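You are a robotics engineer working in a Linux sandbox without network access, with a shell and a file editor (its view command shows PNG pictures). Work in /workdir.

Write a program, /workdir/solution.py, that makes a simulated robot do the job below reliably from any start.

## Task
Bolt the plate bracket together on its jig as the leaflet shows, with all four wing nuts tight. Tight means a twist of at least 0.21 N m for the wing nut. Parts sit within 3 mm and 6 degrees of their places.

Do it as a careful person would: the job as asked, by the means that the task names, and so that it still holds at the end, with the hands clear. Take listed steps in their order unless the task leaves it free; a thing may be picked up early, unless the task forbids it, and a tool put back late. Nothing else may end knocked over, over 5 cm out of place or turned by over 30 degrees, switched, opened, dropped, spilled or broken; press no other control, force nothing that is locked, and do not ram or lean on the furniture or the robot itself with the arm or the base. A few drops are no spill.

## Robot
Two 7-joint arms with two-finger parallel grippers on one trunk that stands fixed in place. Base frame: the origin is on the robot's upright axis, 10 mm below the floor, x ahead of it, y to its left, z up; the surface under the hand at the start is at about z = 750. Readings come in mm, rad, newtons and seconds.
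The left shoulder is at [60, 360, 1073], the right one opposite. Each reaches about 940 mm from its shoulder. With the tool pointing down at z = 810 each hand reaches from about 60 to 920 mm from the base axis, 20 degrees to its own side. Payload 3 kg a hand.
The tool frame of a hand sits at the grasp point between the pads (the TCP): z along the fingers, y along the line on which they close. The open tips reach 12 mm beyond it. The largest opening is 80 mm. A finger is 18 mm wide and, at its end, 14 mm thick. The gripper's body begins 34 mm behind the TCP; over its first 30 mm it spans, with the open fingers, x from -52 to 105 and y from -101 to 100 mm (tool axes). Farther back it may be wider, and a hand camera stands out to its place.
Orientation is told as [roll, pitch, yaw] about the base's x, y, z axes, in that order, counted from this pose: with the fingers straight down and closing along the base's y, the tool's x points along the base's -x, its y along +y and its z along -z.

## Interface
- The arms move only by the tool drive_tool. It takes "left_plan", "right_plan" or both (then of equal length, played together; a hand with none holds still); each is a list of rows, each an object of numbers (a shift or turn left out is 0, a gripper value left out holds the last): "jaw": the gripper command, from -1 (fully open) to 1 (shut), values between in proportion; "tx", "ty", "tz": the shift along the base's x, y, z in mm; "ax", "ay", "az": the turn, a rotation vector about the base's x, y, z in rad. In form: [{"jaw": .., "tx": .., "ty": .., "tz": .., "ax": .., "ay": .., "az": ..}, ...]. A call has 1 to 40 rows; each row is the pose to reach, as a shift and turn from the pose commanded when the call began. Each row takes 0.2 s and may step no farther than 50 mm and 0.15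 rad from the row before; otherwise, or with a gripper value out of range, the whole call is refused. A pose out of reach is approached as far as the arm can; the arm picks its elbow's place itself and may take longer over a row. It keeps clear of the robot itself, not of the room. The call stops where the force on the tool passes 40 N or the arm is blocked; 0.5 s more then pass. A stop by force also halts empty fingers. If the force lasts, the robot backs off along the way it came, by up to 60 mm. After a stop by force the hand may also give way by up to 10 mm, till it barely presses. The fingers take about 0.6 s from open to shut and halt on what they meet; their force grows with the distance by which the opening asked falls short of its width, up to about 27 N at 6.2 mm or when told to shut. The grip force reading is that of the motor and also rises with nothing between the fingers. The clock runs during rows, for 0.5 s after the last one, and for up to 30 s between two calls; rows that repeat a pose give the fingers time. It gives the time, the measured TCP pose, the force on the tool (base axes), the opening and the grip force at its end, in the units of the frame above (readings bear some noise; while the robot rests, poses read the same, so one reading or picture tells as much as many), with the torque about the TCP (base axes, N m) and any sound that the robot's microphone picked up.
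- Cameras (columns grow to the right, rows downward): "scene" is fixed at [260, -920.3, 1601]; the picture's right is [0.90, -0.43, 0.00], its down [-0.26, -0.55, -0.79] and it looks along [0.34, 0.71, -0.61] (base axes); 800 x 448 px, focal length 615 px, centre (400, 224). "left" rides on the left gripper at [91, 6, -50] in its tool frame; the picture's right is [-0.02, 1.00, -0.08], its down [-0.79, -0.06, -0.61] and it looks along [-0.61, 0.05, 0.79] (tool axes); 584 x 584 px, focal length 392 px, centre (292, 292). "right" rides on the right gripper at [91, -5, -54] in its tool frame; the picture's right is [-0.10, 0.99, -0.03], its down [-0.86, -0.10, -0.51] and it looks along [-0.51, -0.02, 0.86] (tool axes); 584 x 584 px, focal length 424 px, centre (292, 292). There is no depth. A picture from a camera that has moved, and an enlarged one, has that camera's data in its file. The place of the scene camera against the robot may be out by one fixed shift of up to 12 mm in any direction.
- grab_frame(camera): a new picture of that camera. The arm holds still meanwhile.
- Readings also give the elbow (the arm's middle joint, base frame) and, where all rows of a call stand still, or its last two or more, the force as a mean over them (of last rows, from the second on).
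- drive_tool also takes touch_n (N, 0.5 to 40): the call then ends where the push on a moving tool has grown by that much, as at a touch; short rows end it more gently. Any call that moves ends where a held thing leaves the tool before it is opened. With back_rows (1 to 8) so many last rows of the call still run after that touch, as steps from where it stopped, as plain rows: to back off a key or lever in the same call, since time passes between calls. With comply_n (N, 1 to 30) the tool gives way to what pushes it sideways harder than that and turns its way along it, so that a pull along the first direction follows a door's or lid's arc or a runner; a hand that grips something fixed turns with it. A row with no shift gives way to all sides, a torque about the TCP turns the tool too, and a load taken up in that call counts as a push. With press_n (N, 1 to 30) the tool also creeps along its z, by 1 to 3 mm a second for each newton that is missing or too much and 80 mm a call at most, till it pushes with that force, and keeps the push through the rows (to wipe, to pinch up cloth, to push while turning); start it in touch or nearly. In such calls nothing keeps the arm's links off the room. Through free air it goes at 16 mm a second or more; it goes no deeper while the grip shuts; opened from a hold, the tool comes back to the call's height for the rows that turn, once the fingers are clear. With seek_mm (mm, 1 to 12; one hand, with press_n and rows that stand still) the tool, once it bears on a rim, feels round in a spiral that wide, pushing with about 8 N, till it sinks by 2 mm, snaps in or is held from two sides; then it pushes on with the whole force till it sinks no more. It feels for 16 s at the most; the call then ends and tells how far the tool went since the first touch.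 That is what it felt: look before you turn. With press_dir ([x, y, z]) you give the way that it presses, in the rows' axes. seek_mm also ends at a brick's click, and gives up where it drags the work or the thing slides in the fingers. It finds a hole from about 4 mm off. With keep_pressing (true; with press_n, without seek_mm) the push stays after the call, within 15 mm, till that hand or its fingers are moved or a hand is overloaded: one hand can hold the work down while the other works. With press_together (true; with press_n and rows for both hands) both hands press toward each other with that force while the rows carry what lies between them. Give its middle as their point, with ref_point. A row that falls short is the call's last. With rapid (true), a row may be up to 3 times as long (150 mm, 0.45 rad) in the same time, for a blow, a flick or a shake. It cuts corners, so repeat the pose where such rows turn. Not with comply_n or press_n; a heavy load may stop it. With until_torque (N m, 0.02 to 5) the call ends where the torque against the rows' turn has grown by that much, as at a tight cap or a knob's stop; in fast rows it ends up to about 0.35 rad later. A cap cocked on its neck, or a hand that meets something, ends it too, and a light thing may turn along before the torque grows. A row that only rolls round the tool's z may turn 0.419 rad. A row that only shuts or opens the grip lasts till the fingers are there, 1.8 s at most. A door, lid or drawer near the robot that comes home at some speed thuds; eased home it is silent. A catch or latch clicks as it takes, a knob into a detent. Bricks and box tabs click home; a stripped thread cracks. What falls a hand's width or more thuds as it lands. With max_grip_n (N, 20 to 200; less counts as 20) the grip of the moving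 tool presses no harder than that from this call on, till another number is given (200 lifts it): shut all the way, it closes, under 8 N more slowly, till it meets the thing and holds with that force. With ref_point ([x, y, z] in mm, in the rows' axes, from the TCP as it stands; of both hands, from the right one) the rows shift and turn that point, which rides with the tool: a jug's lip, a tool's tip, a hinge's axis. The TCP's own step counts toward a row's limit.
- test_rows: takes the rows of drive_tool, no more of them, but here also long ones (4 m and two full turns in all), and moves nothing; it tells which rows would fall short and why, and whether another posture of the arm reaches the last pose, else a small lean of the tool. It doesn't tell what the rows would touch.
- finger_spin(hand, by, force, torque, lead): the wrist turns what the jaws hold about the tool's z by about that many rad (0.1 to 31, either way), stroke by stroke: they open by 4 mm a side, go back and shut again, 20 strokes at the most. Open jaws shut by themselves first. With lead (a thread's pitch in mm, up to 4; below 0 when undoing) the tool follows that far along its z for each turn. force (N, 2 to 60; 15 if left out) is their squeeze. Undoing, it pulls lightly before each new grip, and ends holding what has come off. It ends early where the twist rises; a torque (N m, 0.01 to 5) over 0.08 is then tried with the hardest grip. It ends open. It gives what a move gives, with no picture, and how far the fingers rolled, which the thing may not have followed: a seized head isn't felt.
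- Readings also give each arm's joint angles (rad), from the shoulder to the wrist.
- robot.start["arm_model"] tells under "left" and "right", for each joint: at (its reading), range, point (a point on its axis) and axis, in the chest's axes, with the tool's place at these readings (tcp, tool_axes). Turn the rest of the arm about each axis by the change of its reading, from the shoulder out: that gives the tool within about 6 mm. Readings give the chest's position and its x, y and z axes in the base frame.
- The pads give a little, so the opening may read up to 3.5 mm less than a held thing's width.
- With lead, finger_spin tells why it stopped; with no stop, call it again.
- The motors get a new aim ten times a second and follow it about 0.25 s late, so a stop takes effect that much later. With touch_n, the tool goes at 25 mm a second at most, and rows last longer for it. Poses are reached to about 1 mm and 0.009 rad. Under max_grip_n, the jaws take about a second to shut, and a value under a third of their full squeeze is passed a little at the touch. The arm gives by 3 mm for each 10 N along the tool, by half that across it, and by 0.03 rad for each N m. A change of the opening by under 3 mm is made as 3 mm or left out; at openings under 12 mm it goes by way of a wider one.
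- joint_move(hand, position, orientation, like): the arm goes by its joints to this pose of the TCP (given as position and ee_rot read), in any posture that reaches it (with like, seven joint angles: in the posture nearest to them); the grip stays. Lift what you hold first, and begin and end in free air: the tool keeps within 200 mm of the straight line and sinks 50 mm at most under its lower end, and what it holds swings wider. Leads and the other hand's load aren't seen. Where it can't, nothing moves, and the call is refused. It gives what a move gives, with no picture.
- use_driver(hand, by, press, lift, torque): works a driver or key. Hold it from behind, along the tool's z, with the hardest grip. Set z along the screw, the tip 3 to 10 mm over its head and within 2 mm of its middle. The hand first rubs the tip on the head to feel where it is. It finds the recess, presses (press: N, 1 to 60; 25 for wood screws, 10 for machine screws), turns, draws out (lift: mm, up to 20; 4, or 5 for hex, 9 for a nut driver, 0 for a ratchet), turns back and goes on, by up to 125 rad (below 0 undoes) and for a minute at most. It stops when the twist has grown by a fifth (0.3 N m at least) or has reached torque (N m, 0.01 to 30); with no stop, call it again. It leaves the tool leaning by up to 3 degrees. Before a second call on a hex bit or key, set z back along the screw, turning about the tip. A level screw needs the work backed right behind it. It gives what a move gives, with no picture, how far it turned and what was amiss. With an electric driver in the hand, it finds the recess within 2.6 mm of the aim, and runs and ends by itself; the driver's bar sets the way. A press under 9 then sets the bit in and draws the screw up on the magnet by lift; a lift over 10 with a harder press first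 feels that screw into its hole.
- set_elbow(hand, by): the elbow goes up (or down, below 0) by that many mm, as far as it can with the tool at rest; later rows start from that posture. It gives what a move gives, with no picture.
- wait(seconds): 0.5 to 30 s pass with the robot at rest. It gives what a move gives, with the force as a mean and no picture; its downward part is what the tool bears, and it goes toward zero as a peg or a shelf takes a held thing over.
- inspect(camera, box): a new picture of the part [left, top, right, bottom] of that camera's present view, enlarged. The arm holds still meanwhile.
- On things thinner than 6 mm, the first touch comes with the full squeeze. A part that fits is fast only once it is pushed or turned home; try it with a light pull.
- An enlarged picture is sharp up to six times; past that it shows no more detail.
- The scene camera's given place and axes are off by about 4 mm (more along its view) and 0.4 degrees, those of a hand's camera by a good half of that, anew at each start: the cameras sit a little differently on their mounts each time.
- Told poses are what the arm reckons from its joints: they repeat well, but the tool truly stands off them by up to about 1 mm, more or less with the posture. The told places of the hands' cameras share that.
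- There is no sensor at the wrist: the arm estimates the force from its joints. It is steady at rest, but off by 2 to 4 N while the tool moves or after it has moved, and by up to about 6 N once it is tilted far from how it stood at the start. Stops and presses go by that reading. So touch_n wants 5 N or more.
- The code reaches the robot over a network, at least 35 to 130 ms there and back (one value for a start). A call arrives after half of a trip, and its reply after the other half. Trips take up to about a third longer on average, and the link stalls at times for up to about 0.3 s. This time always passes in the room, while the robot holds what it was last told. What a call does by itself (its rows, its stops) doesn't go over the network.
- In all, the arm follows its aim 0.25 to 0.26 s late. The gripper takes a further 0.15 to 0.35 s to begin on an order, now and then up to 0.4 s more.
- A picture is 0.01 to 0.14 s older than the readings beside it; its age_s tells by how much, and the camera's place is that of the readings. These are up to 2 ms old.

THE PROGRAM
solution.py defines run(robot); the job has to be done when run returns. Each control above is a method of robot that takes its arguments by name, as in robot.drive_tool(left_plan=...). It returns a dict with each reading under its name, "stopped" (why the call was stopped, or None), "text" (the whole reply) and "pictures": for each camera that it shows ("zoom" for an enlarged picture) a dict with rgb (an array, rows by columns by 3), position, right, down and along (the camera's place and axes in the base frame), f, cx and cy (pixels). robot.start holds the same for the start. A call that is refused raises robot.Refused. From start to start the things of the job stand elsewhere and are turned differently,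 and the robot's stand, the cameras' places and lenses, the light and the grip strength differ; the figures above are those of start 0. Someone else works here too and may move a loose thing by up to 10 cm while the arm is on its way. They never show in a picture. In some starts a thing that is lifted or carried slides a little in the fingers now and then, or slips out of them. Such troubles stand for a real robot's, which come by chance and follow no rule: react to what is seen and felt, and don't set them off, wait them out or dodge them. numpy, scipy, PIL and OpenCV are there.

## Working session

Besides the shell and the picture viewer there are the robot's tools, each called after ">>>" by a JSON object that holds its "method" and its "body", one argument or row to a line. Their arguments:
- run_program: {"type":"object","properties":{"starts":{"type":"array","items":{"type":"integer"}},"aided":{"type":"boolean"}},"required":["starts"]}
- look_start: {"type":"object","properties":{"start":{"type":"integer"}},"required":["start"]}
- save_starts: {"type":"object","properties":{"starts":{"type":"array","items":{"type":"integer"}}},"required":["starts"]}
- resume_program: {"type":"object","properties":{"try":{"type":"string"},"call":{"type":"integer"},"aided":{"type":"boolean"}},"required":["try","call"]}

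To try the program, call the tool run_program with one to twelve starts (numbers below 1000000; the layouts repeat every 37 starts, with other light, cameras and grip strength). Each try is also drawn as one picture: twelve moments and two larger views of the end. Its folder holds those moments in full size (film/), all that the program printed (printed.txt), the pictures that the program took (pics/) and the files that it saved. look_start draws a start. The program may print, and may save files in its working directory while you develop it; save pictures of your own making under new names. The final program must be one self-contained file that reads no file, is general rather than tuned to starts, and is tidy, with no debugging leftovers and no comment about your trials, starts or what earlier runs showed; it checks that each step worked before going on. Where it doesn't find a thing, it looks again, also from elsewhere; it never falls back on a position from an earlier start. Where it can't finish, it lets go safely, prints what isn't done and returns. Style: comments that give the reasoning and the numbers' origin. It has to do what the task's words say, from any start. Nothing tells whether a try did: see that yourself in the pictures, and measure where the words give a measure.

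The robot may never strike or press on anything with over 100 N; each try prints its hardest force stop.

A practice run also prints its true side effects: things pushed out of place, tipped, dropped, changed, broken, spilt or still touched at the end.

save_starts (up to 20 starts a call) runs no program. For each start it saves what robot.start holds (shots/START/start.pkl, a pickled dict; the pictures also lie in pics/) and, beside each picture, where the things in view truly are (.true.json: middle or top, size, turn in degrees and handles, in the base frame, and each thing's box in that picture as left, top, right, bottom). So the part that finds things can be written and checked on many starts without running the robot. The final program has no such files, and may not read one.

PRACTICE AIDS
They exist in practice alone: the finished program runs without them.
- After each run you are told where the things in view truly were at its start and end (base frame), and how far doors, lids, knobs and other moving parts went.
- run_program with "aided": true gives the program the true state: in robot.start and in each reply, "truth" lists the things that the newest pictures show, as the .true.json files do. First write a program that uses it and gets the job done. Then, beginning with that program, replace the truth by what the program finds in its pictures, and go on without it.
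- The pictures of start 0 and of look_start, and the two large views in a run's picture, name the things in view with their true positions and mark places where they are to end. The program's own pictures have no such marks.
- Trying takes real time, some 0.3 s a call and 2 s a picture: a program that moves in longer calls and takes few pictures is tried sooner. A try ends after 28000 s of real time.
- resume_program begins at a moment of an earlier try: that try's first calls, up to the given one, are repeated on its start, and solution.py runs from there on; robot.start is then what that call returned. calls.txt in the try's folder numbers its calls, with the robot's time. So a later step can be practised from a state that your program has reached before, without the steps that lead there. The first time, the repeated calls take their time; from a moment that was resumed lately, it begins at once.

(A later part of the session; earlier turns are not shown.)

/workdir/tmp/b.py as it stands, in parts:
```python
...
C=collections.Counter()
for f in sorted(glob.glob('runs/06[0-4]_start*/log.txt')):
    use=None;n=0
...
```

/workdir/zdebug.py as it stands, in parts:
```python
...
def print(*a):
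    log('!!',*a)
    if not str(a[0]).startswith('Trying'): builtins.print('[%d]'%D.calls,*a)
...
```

View /workdir/tmp/m.jpg

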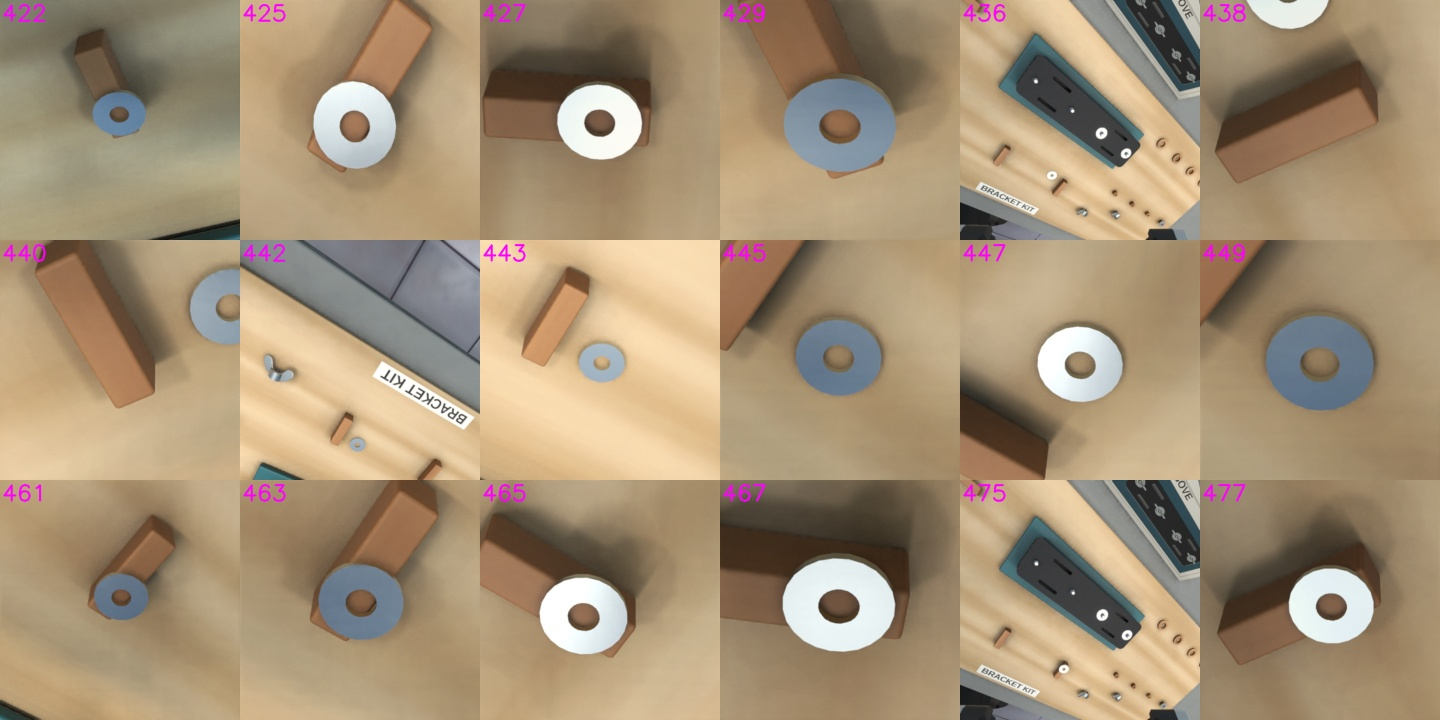

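```bash
cd /workdir && python3 - <<'E'
L=[l.split() for l in open('runs/074_start1316/calls.txt')]
t=0;seq=[];first=None
for l in L:
    n,tt,k=int(l[0]),float(l[1]),l[3]
    if k=='inspect':
        if len(seq)>2: print(first,' '.join(seq))
        seq=[]
    else:
        if not seq: first=n
        seq.append('%.1f'%(tt-t)+('' if k=='drive_tool' else k[0]))
    t=tt
E
sed -n 105,172p src/e_arm.py
```

```text
124 1.3 1.6 1.5 1.2 1.7 2.6 1.3
132 1.6 1.4 2.0 1.6
143 1.2 1.6 1.6 1.2 1.6 1.8 1.4
151 1.4 1.4 1.6 1.6
163 1.2 1.6 1.8 1.2 1.6 2.2 1.4
171 1.4 1.1 1.4 1.6 1.6
184 1.3 1.6 1.6 1.1 1.7 3.8
191 1.2 1.6 1.6 1.7
196 6.9 2.2j 3.9
204 1.2 1.6 1.4 1.2 1.6 3.0 1.4
212 1.3 1.4 7.2 1.0 0.9 1.6 1.6
226 1.4 1.6 2.3 1.1 1.8 2.0
233 1.6 3.0 1.4 1.8
244 1.4 1.6 1.6 1.2 1.7 4.0
251 1.7 2.8 1.4 1.7
263 1.5 1.5 1.6 1.2 1.4 2.8
270 1.6 2.5 1.6 1.8
281 1.5 1.5 1.6 1.2 1.5 3.2
288 1.6 2.6 1.5 1.8
293 7.3 9.0 1.4
301 1.4 1.6 1.6 1.1 1.5 3.8
308 1.5 2.6 1.4 1.8
320 1.4 1.6 1.6 1.2 1.8 2.6
327 1.0 1.6 1.6 1.9
339 1.4 1.6 1.4 1.2 1.6 2.2
346 1.6 2.5 1.4 1.8
357 1.4 1.6 1.8 1.1 1.8 3.0
364 2.0 1.5 1.4 1.6
376 1.4 1.6 1.6 1.1 1.5 2.4
383 1.5 1.4 1.6 1.6
394 1.4 1.6 1.6 1.2 1.4 3.0
401 1.6 1.4 1.5 1.6
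412 1.5 1.6 1.5 1.2 1.5 2.6
419 1.7 1.6 1.7
430 1.4 1.6 1.6 1.7 1.8 5.0
450 1.4 1.6 1.4 1.2 1.6 1.4
457 1.0 1.6 1.6 1.7
468 1.4 1.6 1.5 1.0 1.5 1.8 3.6
486 1.4 1.6 1.4 1.1 1.3 2.6
493 1.6 1.4 1.4 1.6
505 1.4 1.6 1.6 1.2 1.4 3.0
512 4.0 1.0 1.6 1.6 1.7
525 1.4 1.6 1.6 1.2 1.2 3.0
532 1.6 1.2 1.3 1.6 1.6
544 1.4 1.6 1.6 1.2 1.4 6.6
551 1.9 1.0 1.7 1.0 1.8 2.0
558 9.1 2.8j 4.0
566 1.4 1.6 1.6 1.2 1.4 7.2
573 1.5 1.2 1.6 4.0 1.5 1.4 1.8
581 1.8 2.5 1.4 2.7
586 1.8 1.2 2.8 1.4 2.8
592 2.0 1.2 2.8 1.4 2.8
598 2.0 1.2 3.7 1.3 2.8
604 1.8 2.8 1.4 2.8
609 2.0 1.1 2.8 1.4 2.8
615 2.0 1.2 2.7 1.4 1.9
623 20.7 4.8j 9.2 0.9
632 1.4 1.6 1.5 1.2 1.7 5.9
639 1.2 1.6 1.5 2.0
651 1.4 1.6 1.6 1.2 1.4 2.8
658 1.6 1.6 4.0 1.5 1.6 1.8
665 1.8 2.6 1.4 2.7
670 1.8 2.8 1.4 2.8
675 2.0 1.1 2.8 1.4 2.8
681 2.0 3.3 1.3 2.8
686 1.8 2.8 1.4 2.7
691 2.0 2.8 1.4 2.8
696 2.0 1.2 2.8 1.4 1.9
710 1.5 1.5 1.6 1.2 1.4 7.7
717 1.8 1.0 1.6 1.6 2.0
730 1.4 1.6 1.6 1.2 1.4 3.9
737 1.5 1.6 4.0 1.6 1.6 1.7
744 1.8 2.5 1.4 2.8
749 1.8 2.8 1.4 2.8
754 1.9 2.8 1.4 2.8
759 2.0 2.8 1.3 2.8
764 1.8 2.8 1.3 2.9
769 2.0 2.8 1.4 2.8
774 2.0 3.3 1.4 1.9
788 1.4 1.6 1.6 1.1 1.5 8.5
795 1.8 1.0 1.6 1.3 2.0
801 8.7 2.0j 4.2
809 1.5 1.6 1.5 1.2 1.5 3.5
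816 1.6 1.6 4.0 1.5 1.4 1.8
823 1.8 2.5 1.4 2.7
828 1.8 2.8 1.4 2.8
833 2.0 3.3 1.3 2.8
838 1.8 1.2 2.8 1.4 2.7
844 2.0 2.8 1.4 2.8
849 2.0 2.8 1.3 2.8
854 2.0 2.8 1.4 1.8
861 4.6 4.6 1.2
865 1.7 1.2 2.2 1.4 2.8
871 2.0 3.4 1.4 2.8
876 2.0 3.4 1.4 2.8
881 2.0 1.2 3.4 1.4 2.8
887 2.0 3.4 1.2 1.1 1.7 1.4 4.6 6.8 1.2
897 1.8 2.7 1.4 2.8
902 1.8 1.2 3.4 1.4 2.8
908 2.0 3.3 1.4 2.8
913 1.7 3.5 1.3 2.8
918 2.0 3.5 1.7 1.4 7.0 4.6 1.2
926 1.8 3.4 1.4 2.8
931 2.0 3.4 1.3 2.8
936 2.0 3.9 1.4 2.7
941 1.8 3.4 1.4 2.8
946 2.0 3.3 1.7 1.4 4.4 5.6 1.2
954 1.8 2.3 1.4 2.8
959 1.7 3.4 1.4 2.8
964 2.0 3.3 1.4 2.8
969 2.0 4.6 1.4 2.8
974 1.7 3.2 1.9 1.1 1.2 1.2 1.7 1.1 1.5 2.7
985 1.8 1.4 1.2 1.3 4.3 5.0
            return np.inf
        return np.interp(stretch, (240, 330, 670, 712), (1, 0, 0, 1)) + np.interp(spare_roll, (0.25, 0.8), (1, 0))

    def effort(self, pose):
        """The seconds that it takes to get to a pose."""
        return max(np.linalg.norm(pose[:3, 3] - self.aim[:3, 3]) / 200, abs(self.attitude(pose)[1] - self.roll) / 0.7)

    def drive(self, poses, opening=None, stride=45.0, swing=0.14, rest=0, **options):
        """Go through the poses in rows of at most stride (mm) and swing (rad), then
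        stand still for so many rows. Gives why the arm was stopped, or None."""
        path = [self.aim]
        for pose in poses:
            start = path[-1]
            way, angle = pose[:3, 3] - start[:3, 3], rotvec(pose @ inverse(start))
            count = int(max(1, np.ceil(np.linalg.norm(way) / stride), np.ceil(np.linalg.norm(angle) / swing)))
            path += [placed(turn(angle * share) @ start, start[:3, 3] + way * share)
                     for share in np.arange(1, count + 1) / count]
        path = path[1:] + path[-1:] * rest
        for first in range(0, len(path), 40):
            part = path[first:first + 40]
            rows = [dict(zip(("tx", "ty", "tz", "ax", "ay", "az"),
                             np.r_[pose[:3, 3] - self.aim[:3, 3], rotvec(pose @ inverse(self.aim))].tolist()))
                    for pose in part]
            if opening is not None:
                rows[0]["jaw"] = float(1 - opening / 40)
            stopped = self.read(self.robot.drive_tool(**{self.side + "_plan": rows}, **options))
            self.aim = self.pose if stopped else part[-1]
            if stopped:
                return stopped
        return None

    def error(self, pose):
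        return np.r_[pose[:3, 3] - self.pose[:3, 3], rotvec(pose @ inverse(self.pose))]

    def settle_at(self, pose, via=()):
        """Come as near to a pose in free air as the arm's steps allow; the aim keeps the correction."""
        stopped = self.drive([*via, pose], stride=12, rest=2)
        miss = self.error(pose)[:3]
        if not stopped and np.abs(miss[:2]).max() > 0.6:
            stopped = self.drive([shift(miss * (np.abs(miss) > 0.6)) @ pose], rest=2)
        return stopped

    def spin(self, angle, sink=0.0, step=0.4, opening=None, **options):
        """Roll about the tool's axis, clockwise as seen from above, and sink by so many mm meanwhile."""
        shares = np.linspace(0, 1, 2 + int(abs(angle) / step))[1:]
        poses = [shift(0, 0, -sink * share) @ self.aim @ turn(0, 0, angle * share) for share in shares]
        try:
            return self.drive(poses, opening, swing=0.41, rest=2, **options)
        except self.robot.Refused:  # only rows that the robot counts as pure rolls may be so long
            return self.drive(poses, opening, rest=2, **options)

    @property
    def twisted(self):
        """Near its base the arm may swing its shoulder half round, and then works at its joints' limits."""
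        return np.abs(self.joints[[0, 2]]).max() > 1.8

    def tool_at(self, joints):
        """The tool's pose at these joint angles."""
        model, pose = self.model, shift(self.robot.start["chest position"])
        for point, axis, angle in zip(model["point"], model["axis"], joints - model["at"]):
            pose = pose @ about(point, turn(angle * np.array(axis)))
        return pose @ np.r_[np.c_[np.transpose(model["tool_axes"]), model["tcp"]], [(0, 0, 0, 1)]]

    def swing(self, pose, joints):
        """Go to a pose by the joints, in the posture nearest to these angles, if the robot finds a way."""
        orientation = Rotation.from_matrix((pose @ DOWN)[:3, :3]).as_euler("xyz")
        with contextlib.suppress(self.robot.Refused):
            stopped = self.read(self.robot.joint_move(hand=self.side, position=pose[:3, 3].tolist(),
```

```bash
cd /workdir && grep -h -oE "stopped in row [0-9]+ \((left|right) hand\): .{0,60}" runs/0[5-7]*/log.txt | sed -E 's/stopped in row [0-9]+ \((left|right) hand\): //; s/-?[0-9]+(\.[0-9]+)?/N/g' | cut -c1-42 | sort | uniq -c | sort -rn | head; echo; grep -HE "stopped in row" runs/0[5-7]*/log.txt | grep -vE "held thing left|tool changed|torque|twist" | sed -E 's/ +/ /g; s/runs\///; s/\/log.txt//' | cut -c1-260 | tail -20
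```

```text
    220 the force on the tool changed by as much a
    149 the torque grew by the amount asked; the c
     78 the held thing left the tool; the commande
     33 it sank and bears again, or is held from t
     10 the force on the tool passed its limit at 

060_start335: 135 279.3 . drive_tool {'press_n': 6, 'seek_mm': 2.5} F [1.4, 2.4, -1.2] T [-0.12, -0.09, 0.08] w 4.7 at [ -0.46 -89.37 54.63] ['the left tool went since the first touch: [-2.0, 0.4, -2.3]', 'stopped in row 3 (left hand): it sank and bears again,
060_start340: 135 264.0 . drive_tool {'press_n': 6, 'seek_mm': 2.5} F [-2.6, 1.2, 1.8] T [0.06, 0.02, -0.02] w 4.3 at [ 3.29 31.31 54.12] ['the left tool went since the first touch: [4.0, 1.6, -2.1]', 'stopped in row 3 (left hand): it sank and bears again, or 
060_start340: 178 352.2 . drive_tool {'press_n': 6, 'seek_mm': 2.5} F [-3.3, -1.0, 1.3] T [0.19, -0.23, -0.05] w 4.6 at [ 1.98 90.82 57.52] ['the left tool went since the first touch: [-1.0, -1.6, -1.3]', 'stopped in row 3 (left hand): it sank and bears again,
060_start343: 120 231.4 . drive_tool {'press_n': 6, 'seek_mm': 2.5} F [1.2, -0.4, 1.2] T [-0.04, -0.3, 0.19] w 4.8 at [ -3.15 -92.44 53.84] ['the left tool went since the first touch: [-3.6, -1.2, -3.4]', 'stopped in row 3 (left hand): it sank and bears again,
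060_start344: 171 315.8 . drive_tool {'press_n': 6, 'seek_mm': 2.5} F [-0.7, -0.2, -1.2] T [0.08, -0.11, 0.1] w 4.7 at [ 0.67 29.87 54.41] ['the left tool went since the first touch: [0.9, 1.4, -2.3]', 'stopped in row 3 (left hand): it sank and bears again, or
060_start346: 193 407.8 . drive_tool {'press_n': 6, 'seek_mm': 2.5} F [-1.7, 0.1, -0.3] T [0.09, -0.02, -0.14] w 5.0 at [ 1.5 -29.7 54.96] ['the left tool went since the first touch: [0.8, 1.5, -1.2]', 'stopped in row 3 (left hand): it sank and bears again, or
063_start371: 172 367.2 . drive_tool {'press_n': 6, 'seek_mm': 2.5} F [-0.2, 1.0, 0.0] T [0.0, 0.01, 0.07] w 4.6 at [ -2.36 -29.97 57.38] ['the left tool went since the first touch: [-0.9, 1.0, 0.1]', 'stopped in row 3 (left hand): it sank and bears again, or 
063_start371: 258 513.8 . drive_tool {'press_n': 6, 'seek_mm': 2.5} F [-0.3, -1.5, 1.0] T [0.13, 0.1, 0.03] w 4.7 at [-3.22 29.93 58.07] ['the left tool went since the first touch: [-2.2, 0.3, 0.0]', 'stopped in row 3 (left hand): it sank and bears again, or i
063_start371: 334 654.0 . drive_tool {'press_n': 6, 'seek_mm': 2.5} F [0.4, 1.5, -0.9] T [-0.02, 0.03, -0.05] w 4.6 at [-2.07 89.5 57.35] ['the left tool went since the first touch: [-1.1, -0.5, 0.2]', 'stopped in row 3 (left hand): it sank and bears again, or
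063_start374: 118 271.2 . drive_tool {'press_n': 6, 'seek_mm': 2.5} F [2.5, -1.1, 2.8] T [0.16, 0.12, 0.01] w 4.7 at [ -1.79 -90.19 56.63] ['the left tool went since the first touch: [-1.7, -1.0, -1.0]', 'stopped in row 3 (left hand): it sank and bears again, 
063_start374: 166 357.3 . drive_tool {'press_n': 6, 'seek_mm': 2.5} F [1.3, 1.0, 0.9] T [-0.04, 0.05, -0.12] w 4.7 at [ -3.06 -30.89 56.92] ['the left tool went since the first touch: [-2.9, -1.8, -0.1]', 'stopped in row 3 (left hand): it sank and bears again,
063_start376: 130 270.6 . drive_tool {'press_n': 6, 'seek_mm': 2.5} F [1.7, -1.4, -1.4] T [0.01, -0.07, -0.03] w 4.8 at [ -2.45 -89.82 57.77] ['the left tool went since the first touch: [-1.1, 0.8, 0.0]', 'stopped in row 3 (left hand): it sank and bears again,
063_start376: 226 462.3 . drive_tool {'touch_n': 8.0} F [-0.6, -0.5, -0.3] T [-0.12, -0.16, 0.0] w 14.0 at [-148.68 -163.26 15.65] ['stops so far: 1, the hardest at 40 N', 'stopped in row 5 (left hand): the force on the tool passed its limit at 40 N (the readi
063_start376: 274 547.5 . drive_tool {'press_n': 6, 'seek_mm': 2.5} F [1.4, -1.8, -1.2] T [0.05, -0.21, -0.03] w 4.5 at [-3.17 29.45 57.12] ['the left tool went since the first touch: [-1.2, 0.5, 0.2]', 'stops so far: 1, the hardest at 40 N', 'stopped in row 3
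064_start416: 163 371.9 . drive_tool {'press_n': 6, 'seek_mm': 2.5} F [-0.9, 2.0, 2.0] T [-0.25, -0.03, -0.15] w 4.4 at [ -0.29 -30.71 54.98] ['the left tool went since the first touch: [0.4, 0.2, -2.4]', 'stopped in row 3 (left hand): it sank and bears again,
069_start104: 198 518.9 . drive_tool {'press_n': 6, 'seek_mm': 2.5} F [1.4, 1.7, 1.5] T [0.29, -0.06, -0.1] w 4.6 at [-2.1 28.93 55.06] ['the right tool went since the first touch: [-1.3, -1.3, -2.5]', 'stopped in row 3 (right hand): it sank and bears again, o
069_start104: 279 680.1 . drive_tool {'press_n': 6, 'seek_mm': 2.5} F [2.5, -1.0, 0.6] T [0.04, 0.1, -0.07] w 4.6 at [-4.23 88.7 54.86] ['the left tool went since the first touch: [-3.1, -0.7, -3.2]', 'stopped in row 3 (left hand): it sank and bears again, or 
069_start29: 297 698.6 . drive_tool {'touch_n': 8.0} F [-1.0, -0.6, -0.7] T [-0.06, 0.08, -0.05] w 25.6 at [-235.95 -170.05 12.7 ] ['stops so far: 1, the hardest at 40 N', 'stopped in row 5 (left hand): the force on the tool passed its limit at 40 N (the readi
069_start67: 116 262.1 . drive_tool {'press_n': 6, 'seek_mm': 2.5} F [2.2, 0.2, 0.9] T [-0.28, -0.1, 0.06] w 4.8 at [ -3.09 -91.13 54.02] ['the left tool went since the first touch: [-3.4, -0.6, -3.1]', 'stopped in row 3 (left hand): it sank and bears again, o
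071_start595: 125 256.6 . drive_tool {'press_n': 6, 'seek_mm': 2.5} F [1.2, -1.7, -1.1] T [0.14, -0.13, -0.12] w 4.7 at [ -1.34 -91.13 54.83] ['the left tool went since the first touch: [-2.7, -0.3, -2.5]', 'stopped in row 3 (left hand): it sank and bears agai
```

```bash
cd /workdir && grep -H "passed its limit" runs/*/log.txt | sed -E 's/ +/ /g; s/runs\///; s/\/log.txt//; s/\. drive_tool //; s/\[.stops so far.*(row [0-9]+).*limit at/\1/; s/ \(the re.*//' | cut -c1-170 | tail -40
```

```text
031_start118: 455 1076.8 {'touch_n': 8.0} F [0.8, 0.0, 0.8] T [-0.13, -0.08, -0.37] w 25.7 at [ 82.5 -307.47 15.13] row 4 40 N
031_start119: 794 1944.7 {'touch_n': 8.0} F [-0.3, 0.0, -2.7] T [0.26, 0.06, 0.12] w 24.3 at [-229.62 -191.96 12.08] row 4 40 N
031_start121: 435 940.2 {} F [-1.5, -1.1, -0.1] T [0.13, -0.14, 0.02] w 6.2 at [-210.64 -281.2 12.94] row 1 52 N
032_start114: 416 888.8 {'touch_n': 8.0} F [-1.2, 0.8, 1.3] T [-0.09, -0.14, 0.01] w 39.5 at [-225.19 -367.46 12.25] row 4 40 N
032_start114: 558 1185.9 {'touch_n': 8.0} F [0.1, -1.4, -1.2] T [0.06, 0.26, 0.18] w 39.5 at [-207.67 -267.41 12.28] row 4 40 N
032_start119: 152 293.0 {'touch_n': 8.0} F [0.0, 1.4, 1.1] T [0.1, 0.06, 0.26] w 39.3 at [-132.62 -370.7 12.05] row 4 43 N
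032_start119: 167 321.3 {'touch_n': 8.0} F [0.5, 2.8, -0.9] T [-0.15, 0.13, 0.28] w 39.3 at [-134.07 -366.63 11.95] row 4 40 N
032_start119: 199 383.7 {'touch_n': 8.0} F [-1.3, -2.0, 1.3] T [0.28, 0.13, 0.28] w 39.5 at [-133.25 -368.65 12.15] row 4 40 N
032_start119: 340 649.5 {'touch_n': 8.0} F [-0.1, 0.9, -0.3] T [-0.16, -0.12, 0.39] w 39.3 at [-134.6 -367.29 12.05] row 4 40 N
032_start119: 355 676.8 {'touch_n': 8.0} F [-0.3, 1.6, 2.2] T [-0.07, -0.01, 0.22] w 39.3 at [-136.77 -363. 11.75] row 4 40 N
032_start119: 553 1045.5 {'touch_n': 8.0} F [-0.5, 0.5, -0.4] T [0.07, 0.18, 0.29] w 39.3 at [-137.53 -367.2 12.05] row 4 40 N
032_start119: 667 1257.9 {'touch_n': 8.0} F [0.6, 3.0, -0.7] T [-0.22, 0.17, 0.22] w 39.3 at [-139.77 -363.12 12.05] row 4 40 N
032_start120: 186 371.5 {'touch_n': 8.0} F [-2.9, -0.2, 1.9] T [-0.04, -0.23, 0.06] w 39.1 at [-129.79 -239.69 13.02] row 4 40 N
032_start120: 352 710.7 {'touch_n': 8.0} F [-1.0, -0.7, 2.4] T [-0.06, -0.03, 0.24] w 39.1 at [-131.07 -243.19 13.01] row 4 40 N
032_start120: 576 1164.3 {'touch_n': 8.0} F [-1.0, -1.4, 0.8] T [0.12, 0.09, 0.22] w 39.3 at [-139.85 -246.45 13.21] row 4 40 N
032_start121: 114 217.9 {} F [-3.2, -0.6, -2.5] T [0.0, -0.25, 0.0] w 0.0 at [ -44.89 -162.45 21.91] row 3 40 N
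032_start121: 301 591.2 {} F [0.4, -0.6, 1.3] T [0.1, 0.13, -0.11] w 0.0 at [-146.11 -158.28 17.56] row 3 40 N
032_start121: 332 651.2 {} F [0.3, 2.6, 7.0] T [0.15, -0.07, -0.05] w 2.7 at [-110.43 -159.24 25.98] row 3 47 N
032_start89: 166 302.3 {'touch_n': 8.0} F [0.5, 1.1, 0.7] T [-0.18, 0.04, 0.05] w 39.8 at [ -24.79 -319.59 11.98] row 4 40 N
033_start47: 138 286.1 {} F [1.1, -1.8, 1.6] T [0.06, 0.12, 0.01] w 7.8 at [-212.75 -30.06 20.82] row 1 40 N
033_start52: 236 432.6 {'touch_n': 8.0} F [0.3, -1.1, -1.1] T [0.14, 0.04, 0.02] w 38.6 at [-205.28 -103.77 12.3 ] row 4 40 N
033_start52: 376 704.6 {'touch_n': 8.0} F [0.2, -1.5, 1.0] T [0.1, 0.04, 0.03] w 39.5 at [-181.13 -146.59 12.51] row 4 40 N
033_start52: 491 914.5 {} F [1.9, -1.4, 3.0] T [0.24, 0.0, -0.11] w 20.4 at [-157.93 -132.32 19.44] row 2 41 N
033_start84: 523 1036.8 {} F [1.9, -2.9, 1.8] T [0.17, 0.13, -0.02] w 28.9 at [-148.06 -200.57 17.67] row 1 40 N
033_start89: 149 279.0 {} F [1.1, 1.8, -0.1] T [-0.27, 0.11, 0.04] w 20.0 at [-201.06 -106.47 20.66] row 1 40 N
033_start89: 212 395.2 {'touch_n': 8.0} F [1.1, 2.3, -0.2] T [-0.31, 0.1, -0.03] w 39.5 at [-184.54 -144.39 13.04] row 4 40 N
034_start89: 113 212.2 {} F [0.2, 1.1, 4.9] T [-0.13, 0.0, 0.1] w 0.0 at [ -18.16 -316.84 14.72] row 2 40 N
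041_start151: 260 528.9 {} F [0.9, -1.8, 0.6] T [0.18, 0.47, 0.14] w 27.7 at [-145.28 214.25 47.65] row 1 89 N
044_start190: 285 537.2 {'touch_n': 8.0} F [-2.3, -0.5, -0.2] T [0.01, -0.2, 0.2] w 20.2 at [-162.95 158.71 12.57] row 5 40 N
044_start190: 358 694.3 {'touch_n': 8.0} F [-2.0, 0.0, 1.1] T [0.03, -0.12, 0.03] w 13.7 at [-178.66 158.89 12.67] row 5 40 N
050_start191: 873 1878.4 {'touch_n': 8.0} F [-1.1, 1.6, 3.0] T [0.06, -0.13, -0.1] w 26.1 at [-146.06 -60.36 26.34] row 5 40 N
059_start296:1416 2786.7 {} F [0.6, -1.1, 2.4] T [0.1, 0.06, 0.11] w 0.0 at [-82.07 25.02 14.45] row 2 42 N
059_start296:1451 2849.9 {} F [1.2, -1.1, 2.3] T [-0.08, 0.23, 0.1] w 0.0 at [-82.31 23.48 14.35] row 1 56 N
059_start298: 601 1190.5 {} F [-1.0, 1.3, 0.4] T [-0.7, -0.13, -0.06] w 15.5 at [-127.72 -59.45 33.77] row 2 40 N
059_start298: 601 1190.5 !! Trying again: the left arm was stopped on its way down: stopped in row 2 (left hand): the force on the tool passed its limit at 40 N
059_start299: 795 1489.6 {} F [-0.4, -0.8, 3.4] T [-0.05, 0.02, 0.05] w 0.0 at [-62.22 -53.08 15.3 ] row 1 101 N
059_start299: 829 1581.8 {} F [0.2, 1.5, -0.8] T [-0.1, -0.06, -0.04] w 0.0 at [-84.66 -61.88 14.88] row 3 46 N
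059_start304:1229 2751.7 {'touch_n': 8.0} F [-0.6, 0.3, 0.6] T [-0.1, 0.0, 0.08] w 16.6 at [-216.04 -197.23 12.36] row 5 40 N
063_start376: 226 462.3 {'touch_n': 8.0} F [-0.6, -0.5, -0.3] T [-0.12, -0.16, 0.0] w 14.0 at [-148.68 -163.26 15.65] row 5 40 N
069_start29: 297 698.6 {'touch_n': 8.0} F [-1.0, -0.6, -0.7] T [-0.06, 0.08, -0.05] w 25.6 at [-235.95 -170.05 12.7 ] row 5 40 N
```

```bash
cd /workdir && W=150 ./lg 059 299 789 797; W=150 ./lg 059 296 1410 1417;  W=150 ./lg 059 296 1445 1452; W=150 ./lg 041 151 252 261; sed -n 60,92p src/e_arm.py; grep -n "def set_opening" -A14 src/e_arm.py; diff <(sed -n '/def pick/,/def nudge/p;/def set_opening/,/^$/p' runs/059_start299/solution.py) <(sed -n '/def pick/,/def nudge/p;/def set_opening/,/^$/p' solution.py); grep -n "bite <" runs/059_start299/solution.py solution.py
```

```text
790 measure -> left [-61.0 -52.9 0.81] t1.5 y11.2 [0.82]
790 move -> fit washer at [-61.0 -52.9 0.24] t1.5 y11.2 cost 3.8 grip 3.0 L [-62.0 -53. 12.1 ] lean6 roll-162
794 lower -> 1.7 L [-62.0 -53. 12.1 ] lean6 roll-162
795 . {} F [-0.4, -0.8, 3.4] T [-0.05, 0.02, 0.05] w 0.0 at [-62.2 -53.0 15.3 ] ['stops so far: 1, the hardest at 101 N', 'stopped in row 1 (left hand
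796 !! Trying again: the fingers didn't take the washer as planned.
1410 measure -> left [-81.6 24.7 0.31] t0.3 y1.9 [0.85]
1410 move -> fit washer at [-81.6 24.7 0.05] t0.3 y1.9 cost 2.7 grip 1.7 L [-82.5 24.6 12.08] lean6 roll-156
1414 lower -> 1.2 L [-82.5 24.6 12.08] lean6 roll-156
1416 . {} F [0.6, -1.1, 2.4] T [0.1, 0.06, 0.11] w 0.0 at [-82.0 25.0 14.45] ['stops so far: 1, the hardest at 42 N', 'stopped in row 2 (left hand): t
1417 !! Trying again: the fingers didn't take the washer as planned.
1446 measure -> left [-81.2 23.9 0.34] t0.5 y12.9 [0.84]
1446 move -> fit washer at [-81.2 23.9 0.08] t0.5 y12.9 cost 3.7 grip 2.7 L [-82.1 23.8 12.08] lean6 roll-156
1450 lower -> 1.1 L [-82.1 23.8 12.08] lean6 roll-156
1451 . {} F [1.2, -1.1, 2.3] T [-0.08, 0.23, 0.1] w 0.0 at [-82.3 23.4 14.35] ['stops so far: 2, the hardest at 56 N', 'stopped in row 1 (left hand): 
1452 !! Trying again: the fingers didn't take the washer as planned.
255 measure -> left [-58.1 203.9 14.38] t0.2 y76.8 [0.61]
255 move -> shift liner at [-58.1 203.9 14.38] t0.2 y76.8 cost 6.0 grip 3.0 L [-150.6 225.7 24.81] lean0 roll-27
259 lower -> 0.0 L [-150.6 225.7 24.81] lean0 roll-27
260 . {} F [0.9, -1.8, 0.6] T [0.18, 0.47, 0.14] w 27.7 at [-145.2 214.2 47.65] ['stops so far: 1, the hardest at 89 N', 'stopped in row 1 (left hand)
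261 !! Trying again: the fingers didn't take the liner as planned.
        self.correction = np.eye(4)  # of the camera's told mount
        self.stations = {}  # the sockets' poses as this arm's joints reckon them
        self.overview = self.jig_seen = None  # its place to look at the whole jig from, and the jig as seen from there
        self.idle_torques = []  # readings about the vertical with nothing to resist
        self.load = self.grip = self.hold = None  # the part in the hand, how it was taken, its pose in the tool's frame
        self.skyline = None  # the relief that the load is carried over

    def read(self, reply):
        self.pose = shift(reply[self.side + "_position"])
        self.pose[:3, :3] = Rotation.from_euler("xyz", reply[self.side + "_ee_rot"]).as_matrix() @ DOWN[:3, :3]
        self.force = np.array(reply[self.side + "_wrist_force"])
        self.torque = np.array(reply[self.side + "_torque"])
        self.width = reply[self.side + "_width"]
        self.joints = np.array(reply[self.side + "_joint angles"])
        return reply["stopped"]

    def bearing(self, point):
        return heading(point - self.shoulder)

    def attitude(self, pose):
        """The tool's lean from the vertical (a rotation vector) and its roll about
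        its own axis, counted from the arm's bearing as the last joint counts it."""
        lean = aligning(-UP, pose[:3, 2])
        roll = heading(-(inverse(lean) @ pose)[:3, 0]) - self.bearing(pose[:3, 3])
        return rotvec(lean), wrap(roll - self.roll_range.mean()) + self.roll_range.mean()

    @property
    def roll(self):
        return self.attitude(self.aim)[1]

    def posed(self, point, lean=(0, 0, 0), roll=0.0):
        return shift(point) @ turn(lean) @ turn(0, 0, self.bearing(point) + roll) @ DOWN

182:    def set_opening(self, opening):
183-        self.drive([self.aim], opening, rest=2)
184-
185-    def outline(self):
186-        """Points of the hand and its load, in the tool's frame."""
187-        load = [apply(self.hold, self.load.shape.corners)] if self.load else []
188-        return np.vstack([BODY_SKIN, finger_skin(round(self.width)), *load])
189-
190-    def fingers(self):
191-        return [(FINGER, self.pose @ turn(0, 0, angle) @ shift(0, self.width / 2, 0)) for angle in (0, np.pi)]
192-
193-    def look(self, points, margin):
194-        """An enlarged picture of the points with a margin (mm) round them."""
195-        local = apply(inverse(self.pose @ self.mount @ self.correction), np.atleast_2d(points))
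196-        pixels = self.picture_size / 2 + self.focal * local[:, :2] / local[:, 2:]
runs/059_start299/solution.py:1175:            if bite < 0.7:
solution.py:1213:            if bite < 1.1:  # a shutting finger would ride up on the part
```

```bash
cd /workdir && cat > solution.py <<'E'
def show(tag, r):
    print(tag, r["time_s"], r["left_position"], r["left_ee_rot"], r["left_wrist_force"], r["left_width"],
          [l[:110] for l in r["text"].split("\n") if "stop" in l or "sound" in l])
def run(robot):
    show("start", robot.start)
    show("shut", robot.drive_tool(left_plan=[{"jaw": 1}, {"tx": 0}, {"tx": 0}]))
E
```

```text
(no output)
```

>>> {"method": "resume_program", "body": {
  "try": "074_start1316",
  "call": 431,
  "aided": true
}}

```text
start 1316: the program ran to its end; ended at 858 s after 1 calls; force stops 0; side effects: pb washer2 is still touched; picture: runs/075_start1316/film.png
truly, at the start (base frame, mm): slim bracket plate middle [620.0, 26.0, 757.0], turned 84.0 degrees; grey felt liner middle [737.0, 212.0, 758.0], turned 2.0 degrees; slim bracket plate middle [746.0, 329.0, 757.0], turned 22.0 degrees; long bolt middle [677.0, -28.0, 761.0], turned -119.0 degrees; white spacer middle [821.0, -59.0, 749.0], turned -141.0 degrees; wide washer middle [651.0, -149.0, 752.0], turned 96.0 degrees; long bolt middle [817.0, -195.0, 761.0], turned 19.0 degrees; white spacer middle [655.0, -342.0, 749.0], turned -9.0 degrees; wide washer middle [645.0, -206.0, 752.0], turned -89.0 degrees; long bolt middle [687.0, 7.0, 761.0], turned -26.0 degrees; white spacer middle [498.0, -329.0, 749.0], turned 138.0 degrees; wide washer middle [638.0, -264.0, 752.0], turned 74.0 degrees; long bolt middle [670.0, -85.0, 761.0], turned 127.0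 degrees; white spacer middle [517.0, -211.0, 749.0], turned 109.0 degrees; wide washer middle [632.0, -321.0, 752.0], turned -90.0 degrees; wing nut middle [579.0, -112.0, 748.0], turned -97.0 degrees
truly, at the end (base frame, mm): slim bracket plate middle [755.0, 12.0, 765.0], turned 84.0 degrees; grey felt liner middle [755.0, 11.0, 769.0], turned -96.0 degrees; slim bracket plate middle [755.0, 12.0, 788.0], turned 84.0 degrees; long bolt middle [745.0, -78.0, 779.0], turned -156.0 degrees; white spacer middle [765.0, 101.0, 779.0], turned -126.0 degrees; long bolt middle [764.0, 101.0, 779.0], turned -36.0 degrees; wide washer middle [752.0, -18.0, 791.0], turned -36.0 degrees; long bolt middle [751.0, -19.0, 779.0], turned -36.0 degrees; long bolt middle [758.0, 41.0, 779.0], turned 144.0 degrees; wide washer middle [632.0, -321.0, 752.0], turned -90.0 degrees; wing nut middle [579.0, -114.0, 747.0], turned -97.0 degrees; wing nut middle [603.0, -190.0, 747.0], turned -111.0 degrees; wing nut middle [515.0, -268.0, 747.0], turned -149.0 degrees; wing nut middle [806.0, -318.0, 747.0], turned -98.0 degrees; bracket kit board middle [695.0, 17.0, 744.0], turned -96.0 degrees; bracket jig middle [754.0, 11.0, 752.0], turned -96.0 degrees
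start 856.2 [621.5, -33.0, 768.0] [-0.002, -0.005, -0.525] [0.1, -1.5, 1.0] 26.3 []
shut 857.8 [621.6, -32.7, 767.6] [-0.002, -0.005, -0.525] [-0.9, -1.7, -0.1] 0.0 []
```

```bash
cd /workdir && cp solution.py tmp/probe.py && cp tmp/final_074.py solution.py
```

```text
(no output)
```

```bash
cd /workdir; cp tmp/probe.py solution.py && cat >> solution.py <<'E'
    show("lift", robot.drive_tool(left_plan=[{"tz": 3}, {"tz": 6}, {"tz": 6}]))
E
```

```text
(no output)
```

>>> {"method": "resume_program", "body": {
  "try": "074_start1316",
  "call": 469,
  "aided": true
}}

```text
start 1316: the program ran to its end; ended at 926 s after 2 calls; force stops 1, the hardest at 68 N; side effects: pb washer2 is still touched; picture: runs/076_start1316/film.png
truly, at the start (base frame, mm): slim bracket plate middle [620.0, 26.0, 757.0], turned 84.0 degrees; grey felt liner middle [737.0, 212.0, 758.0], turned 2.0 degrees; slim bracket plate middle [746.0, 329.0, 757.0], turned 22.0 degrees; long bolt middle [677.0, -28.0, 761.0], turned -119.0 degrees; white spacer middle [821.0, -59.0, 749.0], turned -141.0 degrees; wide washer middle [651.0, -149.0, 752.0], turned 96.0 degrees; long bolt middle [817.0, -195.0, 761.0], turned 19.0 degrees; white spacer middle [655.0, -342.0, 749.0], turned -9.0 degrees; wide washer middle [645.0, -206.0, 752.0], turned -89.0 degrees; long bolt middle [687.0, 7.0, 761.0], turned -26.0 degrees; white spacer middle [498.0, -329.0, 749.0], turned 138.0 degrees; wide washer middle [638.0, -264.0, 752.0], turned 74.0 degrees; long bolt middle [670.0, -85.0, 761.0], turned 127.0 degrees; white spacer middle [517.0, -211.0, 749.0], turned 109.0 degrees; wide washer middle [632.0, -321.0, 752.0], turned -90.0 degrees; wing nut middle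 [579.0, -112.0, 748.0], turned -97.0 degrees
truly, at the end (base frame, mm): slim bracket plate middle [755.0, 12.0, 765.0], turned 84.0 degrees; grey felt liner middle [755.0, 11.0, 769.0], turned -96.0 degrees; slim bracket plate middle [755.0, 12.0, 788.0], turned 84.0 degrees; wide washer middle [752.0, -18.0, 791.0], turned -36.0 degrees; white spacer middle [758.0, 41.0, 779.0], turned 174.0 degrees; wide washer middle [622.0, -34.0, 756.0], turned -115.0 degrees; white spacer middle [745.0, -78.0, 779.0], turned 116.0 degrees; wide washer middle [632.0, -321.0, 752.0], turned -90.0 degrees; wing nut middle [579.0, -114.0, 747.0], turned -97.0 degrees; wing nut middle [603.0, -190.0, 747.0], turned -111.0 degrees; wing nut middle [515.0, -268.0, 747.0], turned -149.0 degrees; wing nut middle [806.0, -318.0, 747.0], turned -98.0 degrees; bracket kit board middle [695.0, 17.0, 744.0], turned -96.0 degrees; bracket jig middle [754.0, 11.0, 752.0], turned -96.0 degrees; label middle [622.0, -694.0, 807.0], turned -96.0 degrees; label feeder middle [663.0, -698.0, 770.0], turned -96.0 degrees
start 923.6 [621.0, -32.1, 767.8] [0.0, -0.002, -1.572] [-0.4, -1.2, 0.2] 26.3 []
shut 925.1 [621.0, -32.2, 767.9] [0.0, -0.002, -1.572] [-0.3, -1.3, 0.2] 15.5 []
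lift 926.1 [620.5, -32.6, 769.1] [0.0, -0.002, -1.575] [-0.6, -0.6, 0.4] 0.0 ['stops so far: 1, the hardest at 68 N', 'stopped in row 2 (left hand): the force on the tool passed its limit at 68 N (the readings are from after the ']
```

```bash
cd /workdir && cp tmp/final_074.py solution.py
```

```text
(no output)
```

```bash
cd /workdir && cat > solution.py <<'E'
def run(robot):
    z0 = robot.start["left_position"][2]
    aim = z0
    def go(z, jaw=None, n=2):
        nonlocal aim
        rows = [{"tz": (z - aim) * min(1, (k + 1) / n)} for k in range(n + 1)]
        if jaw is not None: rows[0]["jaw"] = jaw
        r = robot.drive_tool(left_plan=rows)
        aim = r["left_position"][2] if r["stopped"] else z
        return "z%.1f F%.1f w%.1f %s" % (r["left_position"][2] - z0, r["left_wrist_force"][2], r["left_width"], (r["stopped"] or "")[28:80])
    for d in (1.0, 1.5, 2.0, 2.5, 3.0, 3.5, 1.5, 1.0, 0.5, 0.5, 0, 0):
        out = [go(z0 - d), go(aim, 1), go(aim + 6)]
        print(d, " | ".join(out))
        if "w0.0" in out[2]: break
        go(z0 - min(d, 1)); go(aim, 0.35)
E
```

```text
(no output)
```

>>> {"method": "resume_program", "body": {
  "try": "074_start1316",
  "call": 469,
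  "aided": true
}}

```text
start 1316: the program ran to its end; ended at 1003 s after 60 calls; force stops 0; side effects: none; picture: runs/077_start1316/film.png
truly, at the start (base frame, mm): slim bracket plate middle [620.0, 26.0, 757.0], turned 84.0 degrees; grey felt liner middle [737.0, 212.0, 758.0], turned 2.0 degrees; slim bracket plate middle [746.0, 329.0, 757.0], turned 22.0 degrees; long bolt middle [677.0, -28.0, 761.0], turned -119.0 degrees; white spacer middle [821.0, -59.0, 749.0], turned -141.0 degrees; wide washer middle [651.0, -149.0, 752.0], turned 96.0 degrees; long bolt middle [817.0, -195.0, 761.0], turned 19.0 degrees; white spacer middle [655.0, -342.0, 749.0], turned -9.0 degrees; wide washer middle [645.0, -206.0, 752.0], turned -89.0 degrees; long bolt middle [687.0, 7.0, 761.0], turned -26.0 degrees; white spacer middle [498.0, -329.0, 749.0], turned 138.0 degrees; wide washer middle [638.0, -264.0, 752.0], turned 74.0 degrees; long bolt middle [670.0, -85.0, 761.0], turned 127.0 degrees; white spacer middle [517.0, -211.0, 749.0], turned 109.0 degrees; wide washer middle [632.0, -321.0, 752.0], turned -90.0 degrees; wing nut middle [579.0, -112.0, 748.0], turned -97.0 degrees
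truly, at the end (base frame, mm): slim bracket plate middle [755.0, 12.0, 765.0], turned 84.0 degrees; grey felt liner middle [755.0, 11.0, 769.0], turned -96.0 degrees; slim bracket plate middle [755.0, 12.0, 788.0], turned 84.0 degrees; wide washer middle [752.0, -18.0, 791.0], turned -36.0 degrees; wide washer middle [621.0, -34.0, 756.0], turned -113.0 degrees; white spacer middle [745.0, -78.0, 779.0], turned 116.0 degrees; wide washer middle [632.0, -321.0, 752.0], turned -90.0 degrees; wing nut middle [579.0, -114.0, 747.0], turned -97.0 degrees; wing nut middle [603.0, -190.0, 747.0], turned -111.0 degrees; wing nut middle [515.0, -269.0, 747.0], turned -149.0 degrees; wing nut middle [806.0, -318.0, 747.0], turned -98.0 degrees; bracket kit board middle [695.0, 17.0, 744.0], turned -96.0 degrees; bracket jig middle [754.0, 11.0, 752.0], turned -96.0 degrees; label middle [622.0, -694.0, 807.0], turned -96.0 degrees; label feeder middle [663.0, -698.0, 770.0], turned -96.0 degrees; bracket leaflet middle [998.0, 60.0, 865.0], turned -98.0 degrees
1.0 z-0.4 F2.3 w26.3  | z-0.3 F3.9 w16.6  | z4.5 F-0.4 w16.6 
1.5 z-0.4 F2.9 w26.6  | z-0.3 F2.0 w15.8  | z4.4 F-0.6 w15.8 
2.0 z-0.5 F4.7 w25.9  | z-0.4 F4.7 w15.5  | z3.9 F-0.4 w15.5 
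2.5 z-0.3 F4.0 w25.6  | z-0.2 F5.2 w15.5  | z3.1 F-2.1 w15.5 
3.0 z-0.5 F6.9 w25.6  | z-0.2 F7.5 w15.5  | z3.1 F-1.9 w15.5 
3.5 z-0.5 F6.8 w25.9  | z-0.3 F4.9 w15.5  | z2.5 F-0.7 w15.5 
1.5 z-0.5 F3.0 w25.6  | z-0.4 F3.8 w15.5  | z4.3 F-0.9 w15.5 
1.0 z-0.3 F2.3 w25.6  | z-0.1 F3.1 w15.5  | z4.6 F-0.7 w15.5 
0.5 z-0.5 F1.3 w25.6  | z-0.2 F0.0 w15.5  | z4.7 F-1.0 w15.5 
0.5 z-0.3 F-1.3 w25.6  | z-0.3 F-1.2 w15.5  | z5.5 F-0.3 w15.5 
0 z-0.4 F0.2 w25.6  | z-0.4 F0.3 w15.5  | z5.8 F-2.6 w15.5 
0 z-0.3 F-0.2 w25.6  | z-0.1 F0.2 w15.5  | z6.1 F-1.0 w15.5
```

>>> {"method": "resume_program", "body": {
  "try": "074_start1316",
  "call": 431,
  "aided": true
}}

```text
start 1316: the program ran to its end; ended at 929 s after 53 calls; force stops 0; side effects: none; picture: runs/078_start1316/film.png
truly, at the start (base frame, mm): slim bracket plate middle [620.0, 26.0, 757.0], turned 84.0 degrees; grey felt liner middle [737.0, 212.0, 758.0], turned 2.0 degrees; slim bracket plate middle [746.0, 329.0, 757.0], turned 22.0 degrees; long bolt middle [677.0, -28.0, 761.0], turned -119.0 degrees; white spacer middle [821.0, -59.0, 749.0], turned -141.0 degrees; wide washer middle [651.0, -149.0, 752.0], turned 96.0 degrees; long bolt middle [817.0, -195.0, 761.0], turned 19.0 degrees; white spacer middle [655.0, -342.0, 749.0], turned -9.0 degrees; wide washer middle [645.0, -206.0, 752.0], turned -89.0 degrees; long bolt middle [687.0, 7.0, 761.0], turned -26.0 degrees; white spacer middle [498.0, -329.0, 749.0], turned 138.0 degrees; wide washer middle [638.0, -264.0, 752.0], turned 74.0 degrees; long bolt middle [670.0, -85.0, 761.0], turned 127.0 degrees; white spacer middle [517.0, -211.0, 749.0], turned 109.0 degrees; wide washer middle [632.0, -321.0, 752.0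], turned -90.0 degrees; wing nut middle [579.0, -112.0, 748.0], turned -97.0 degrees
truly, at the end (base frame, mm): slim bracket plate middle [755.0, 13.0, 765.0], turned 84.0 degrees; grey felt liner middle [755.0, 12.0, 769.0], turned -96.0 degrees; slim bracket plate middle [755.0, 13.0, 788.0], turned 84.0 degrees; wide washer middle [752.0, -17.0, 791.0], turned -37.0 degrees; white spacer middle [758.0, 43.0, 779.0], turned 174.0 degrees; wide washer middle [655.0, -59.0, 742.0], turned -170.0 degrees; white spacer middle [745.0, -76.0, 779.0], turned 116.0 degrees; wide washer middle [632.0, -320.0, 752.0], turned -90.0 degrees; wing nut middle [603.0, -189.0, 747.0], turned -111.0 degrees; wing nut middle [515.0, -267.0, 747.0], turned -149.0 degrees; wing nut middle [806.0, -316.0, 747.0], turned -98.0 degrees; bracket kit board middle [695.0, 19.0, 744.0], turned -96.0 degrees; bracket jig middle [754.0, 12.0, 752.0], turned -96.0 degrees; label middle [622.0, -694.0, 807.0], turned -96.0 degrees; label feeder middle [663.0, -698.0, 770.0], turned -96.0 degrees; bracket leaflet middle [998.0, 60.0, 865.0], turned -98.0 degrees
1.0 z-1.0 F0.2 w26.3  | z-0.6 F1.0 w16.6  | z4.3 F-1.4 w16.6 
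1.5 z-1.6 F0.2 w26.6  | z-0.5 F1.5 w16.6  | z4.2 F-1.1 w16.6 
2.0 z-2.5 F-0.9 w26.6  | z-2.4 F0.6 w17.3  | z-2.4 F-11.7 w17.3 
2.5 z-2.3 F-1.0 w25.9  | z-3.4 F-0.6 w17.3  | z-3.4 F-12.9 w17.3 
3.0 z-3.5 F0.4 w25.9  | z-3.1 F0.4 w17.3  | z-3.1 F-12.4 w17.3 
3.5 z-4.4 F-0.5 w25.9  | z-4.3 F0.8 w17.3  | z-4.3 F-11.9 w17.3 
1.5 z-1.9 F0.1 w25.9  | z-1.8 F-0.8 w17.3  | z-1.8 F-13.2 w17.3 
1.0 z-1.6 F-1.2 w26.3  | z-1.7 F-0.3 w17.3  | z-1.7 F-12.5 w17.3 
0.5 z-1.4 F-0.4 w26.3  | z-0.5 F0.3 w16.6  | z4.9 F-0.8 w16.6 
0.5 z-0.6 F-0.2 w26.6  | z-0.6 F-0.1 w16.6  | z4.6 F-0.6 w16.6 
0 z-0.3 F-0.7 w26.6  | z-0.3 F0.8 w0.0 : the held thing left the tool; the commanded pose i | z2.2 F-0.2 w0.0 : the held thing left the tool; the commanded pose i
```

```bash
cd /workdir && cp solution.py tmp/probe2.py; cp tmp/final_074.py solution.py
```

```text
(no output)
```

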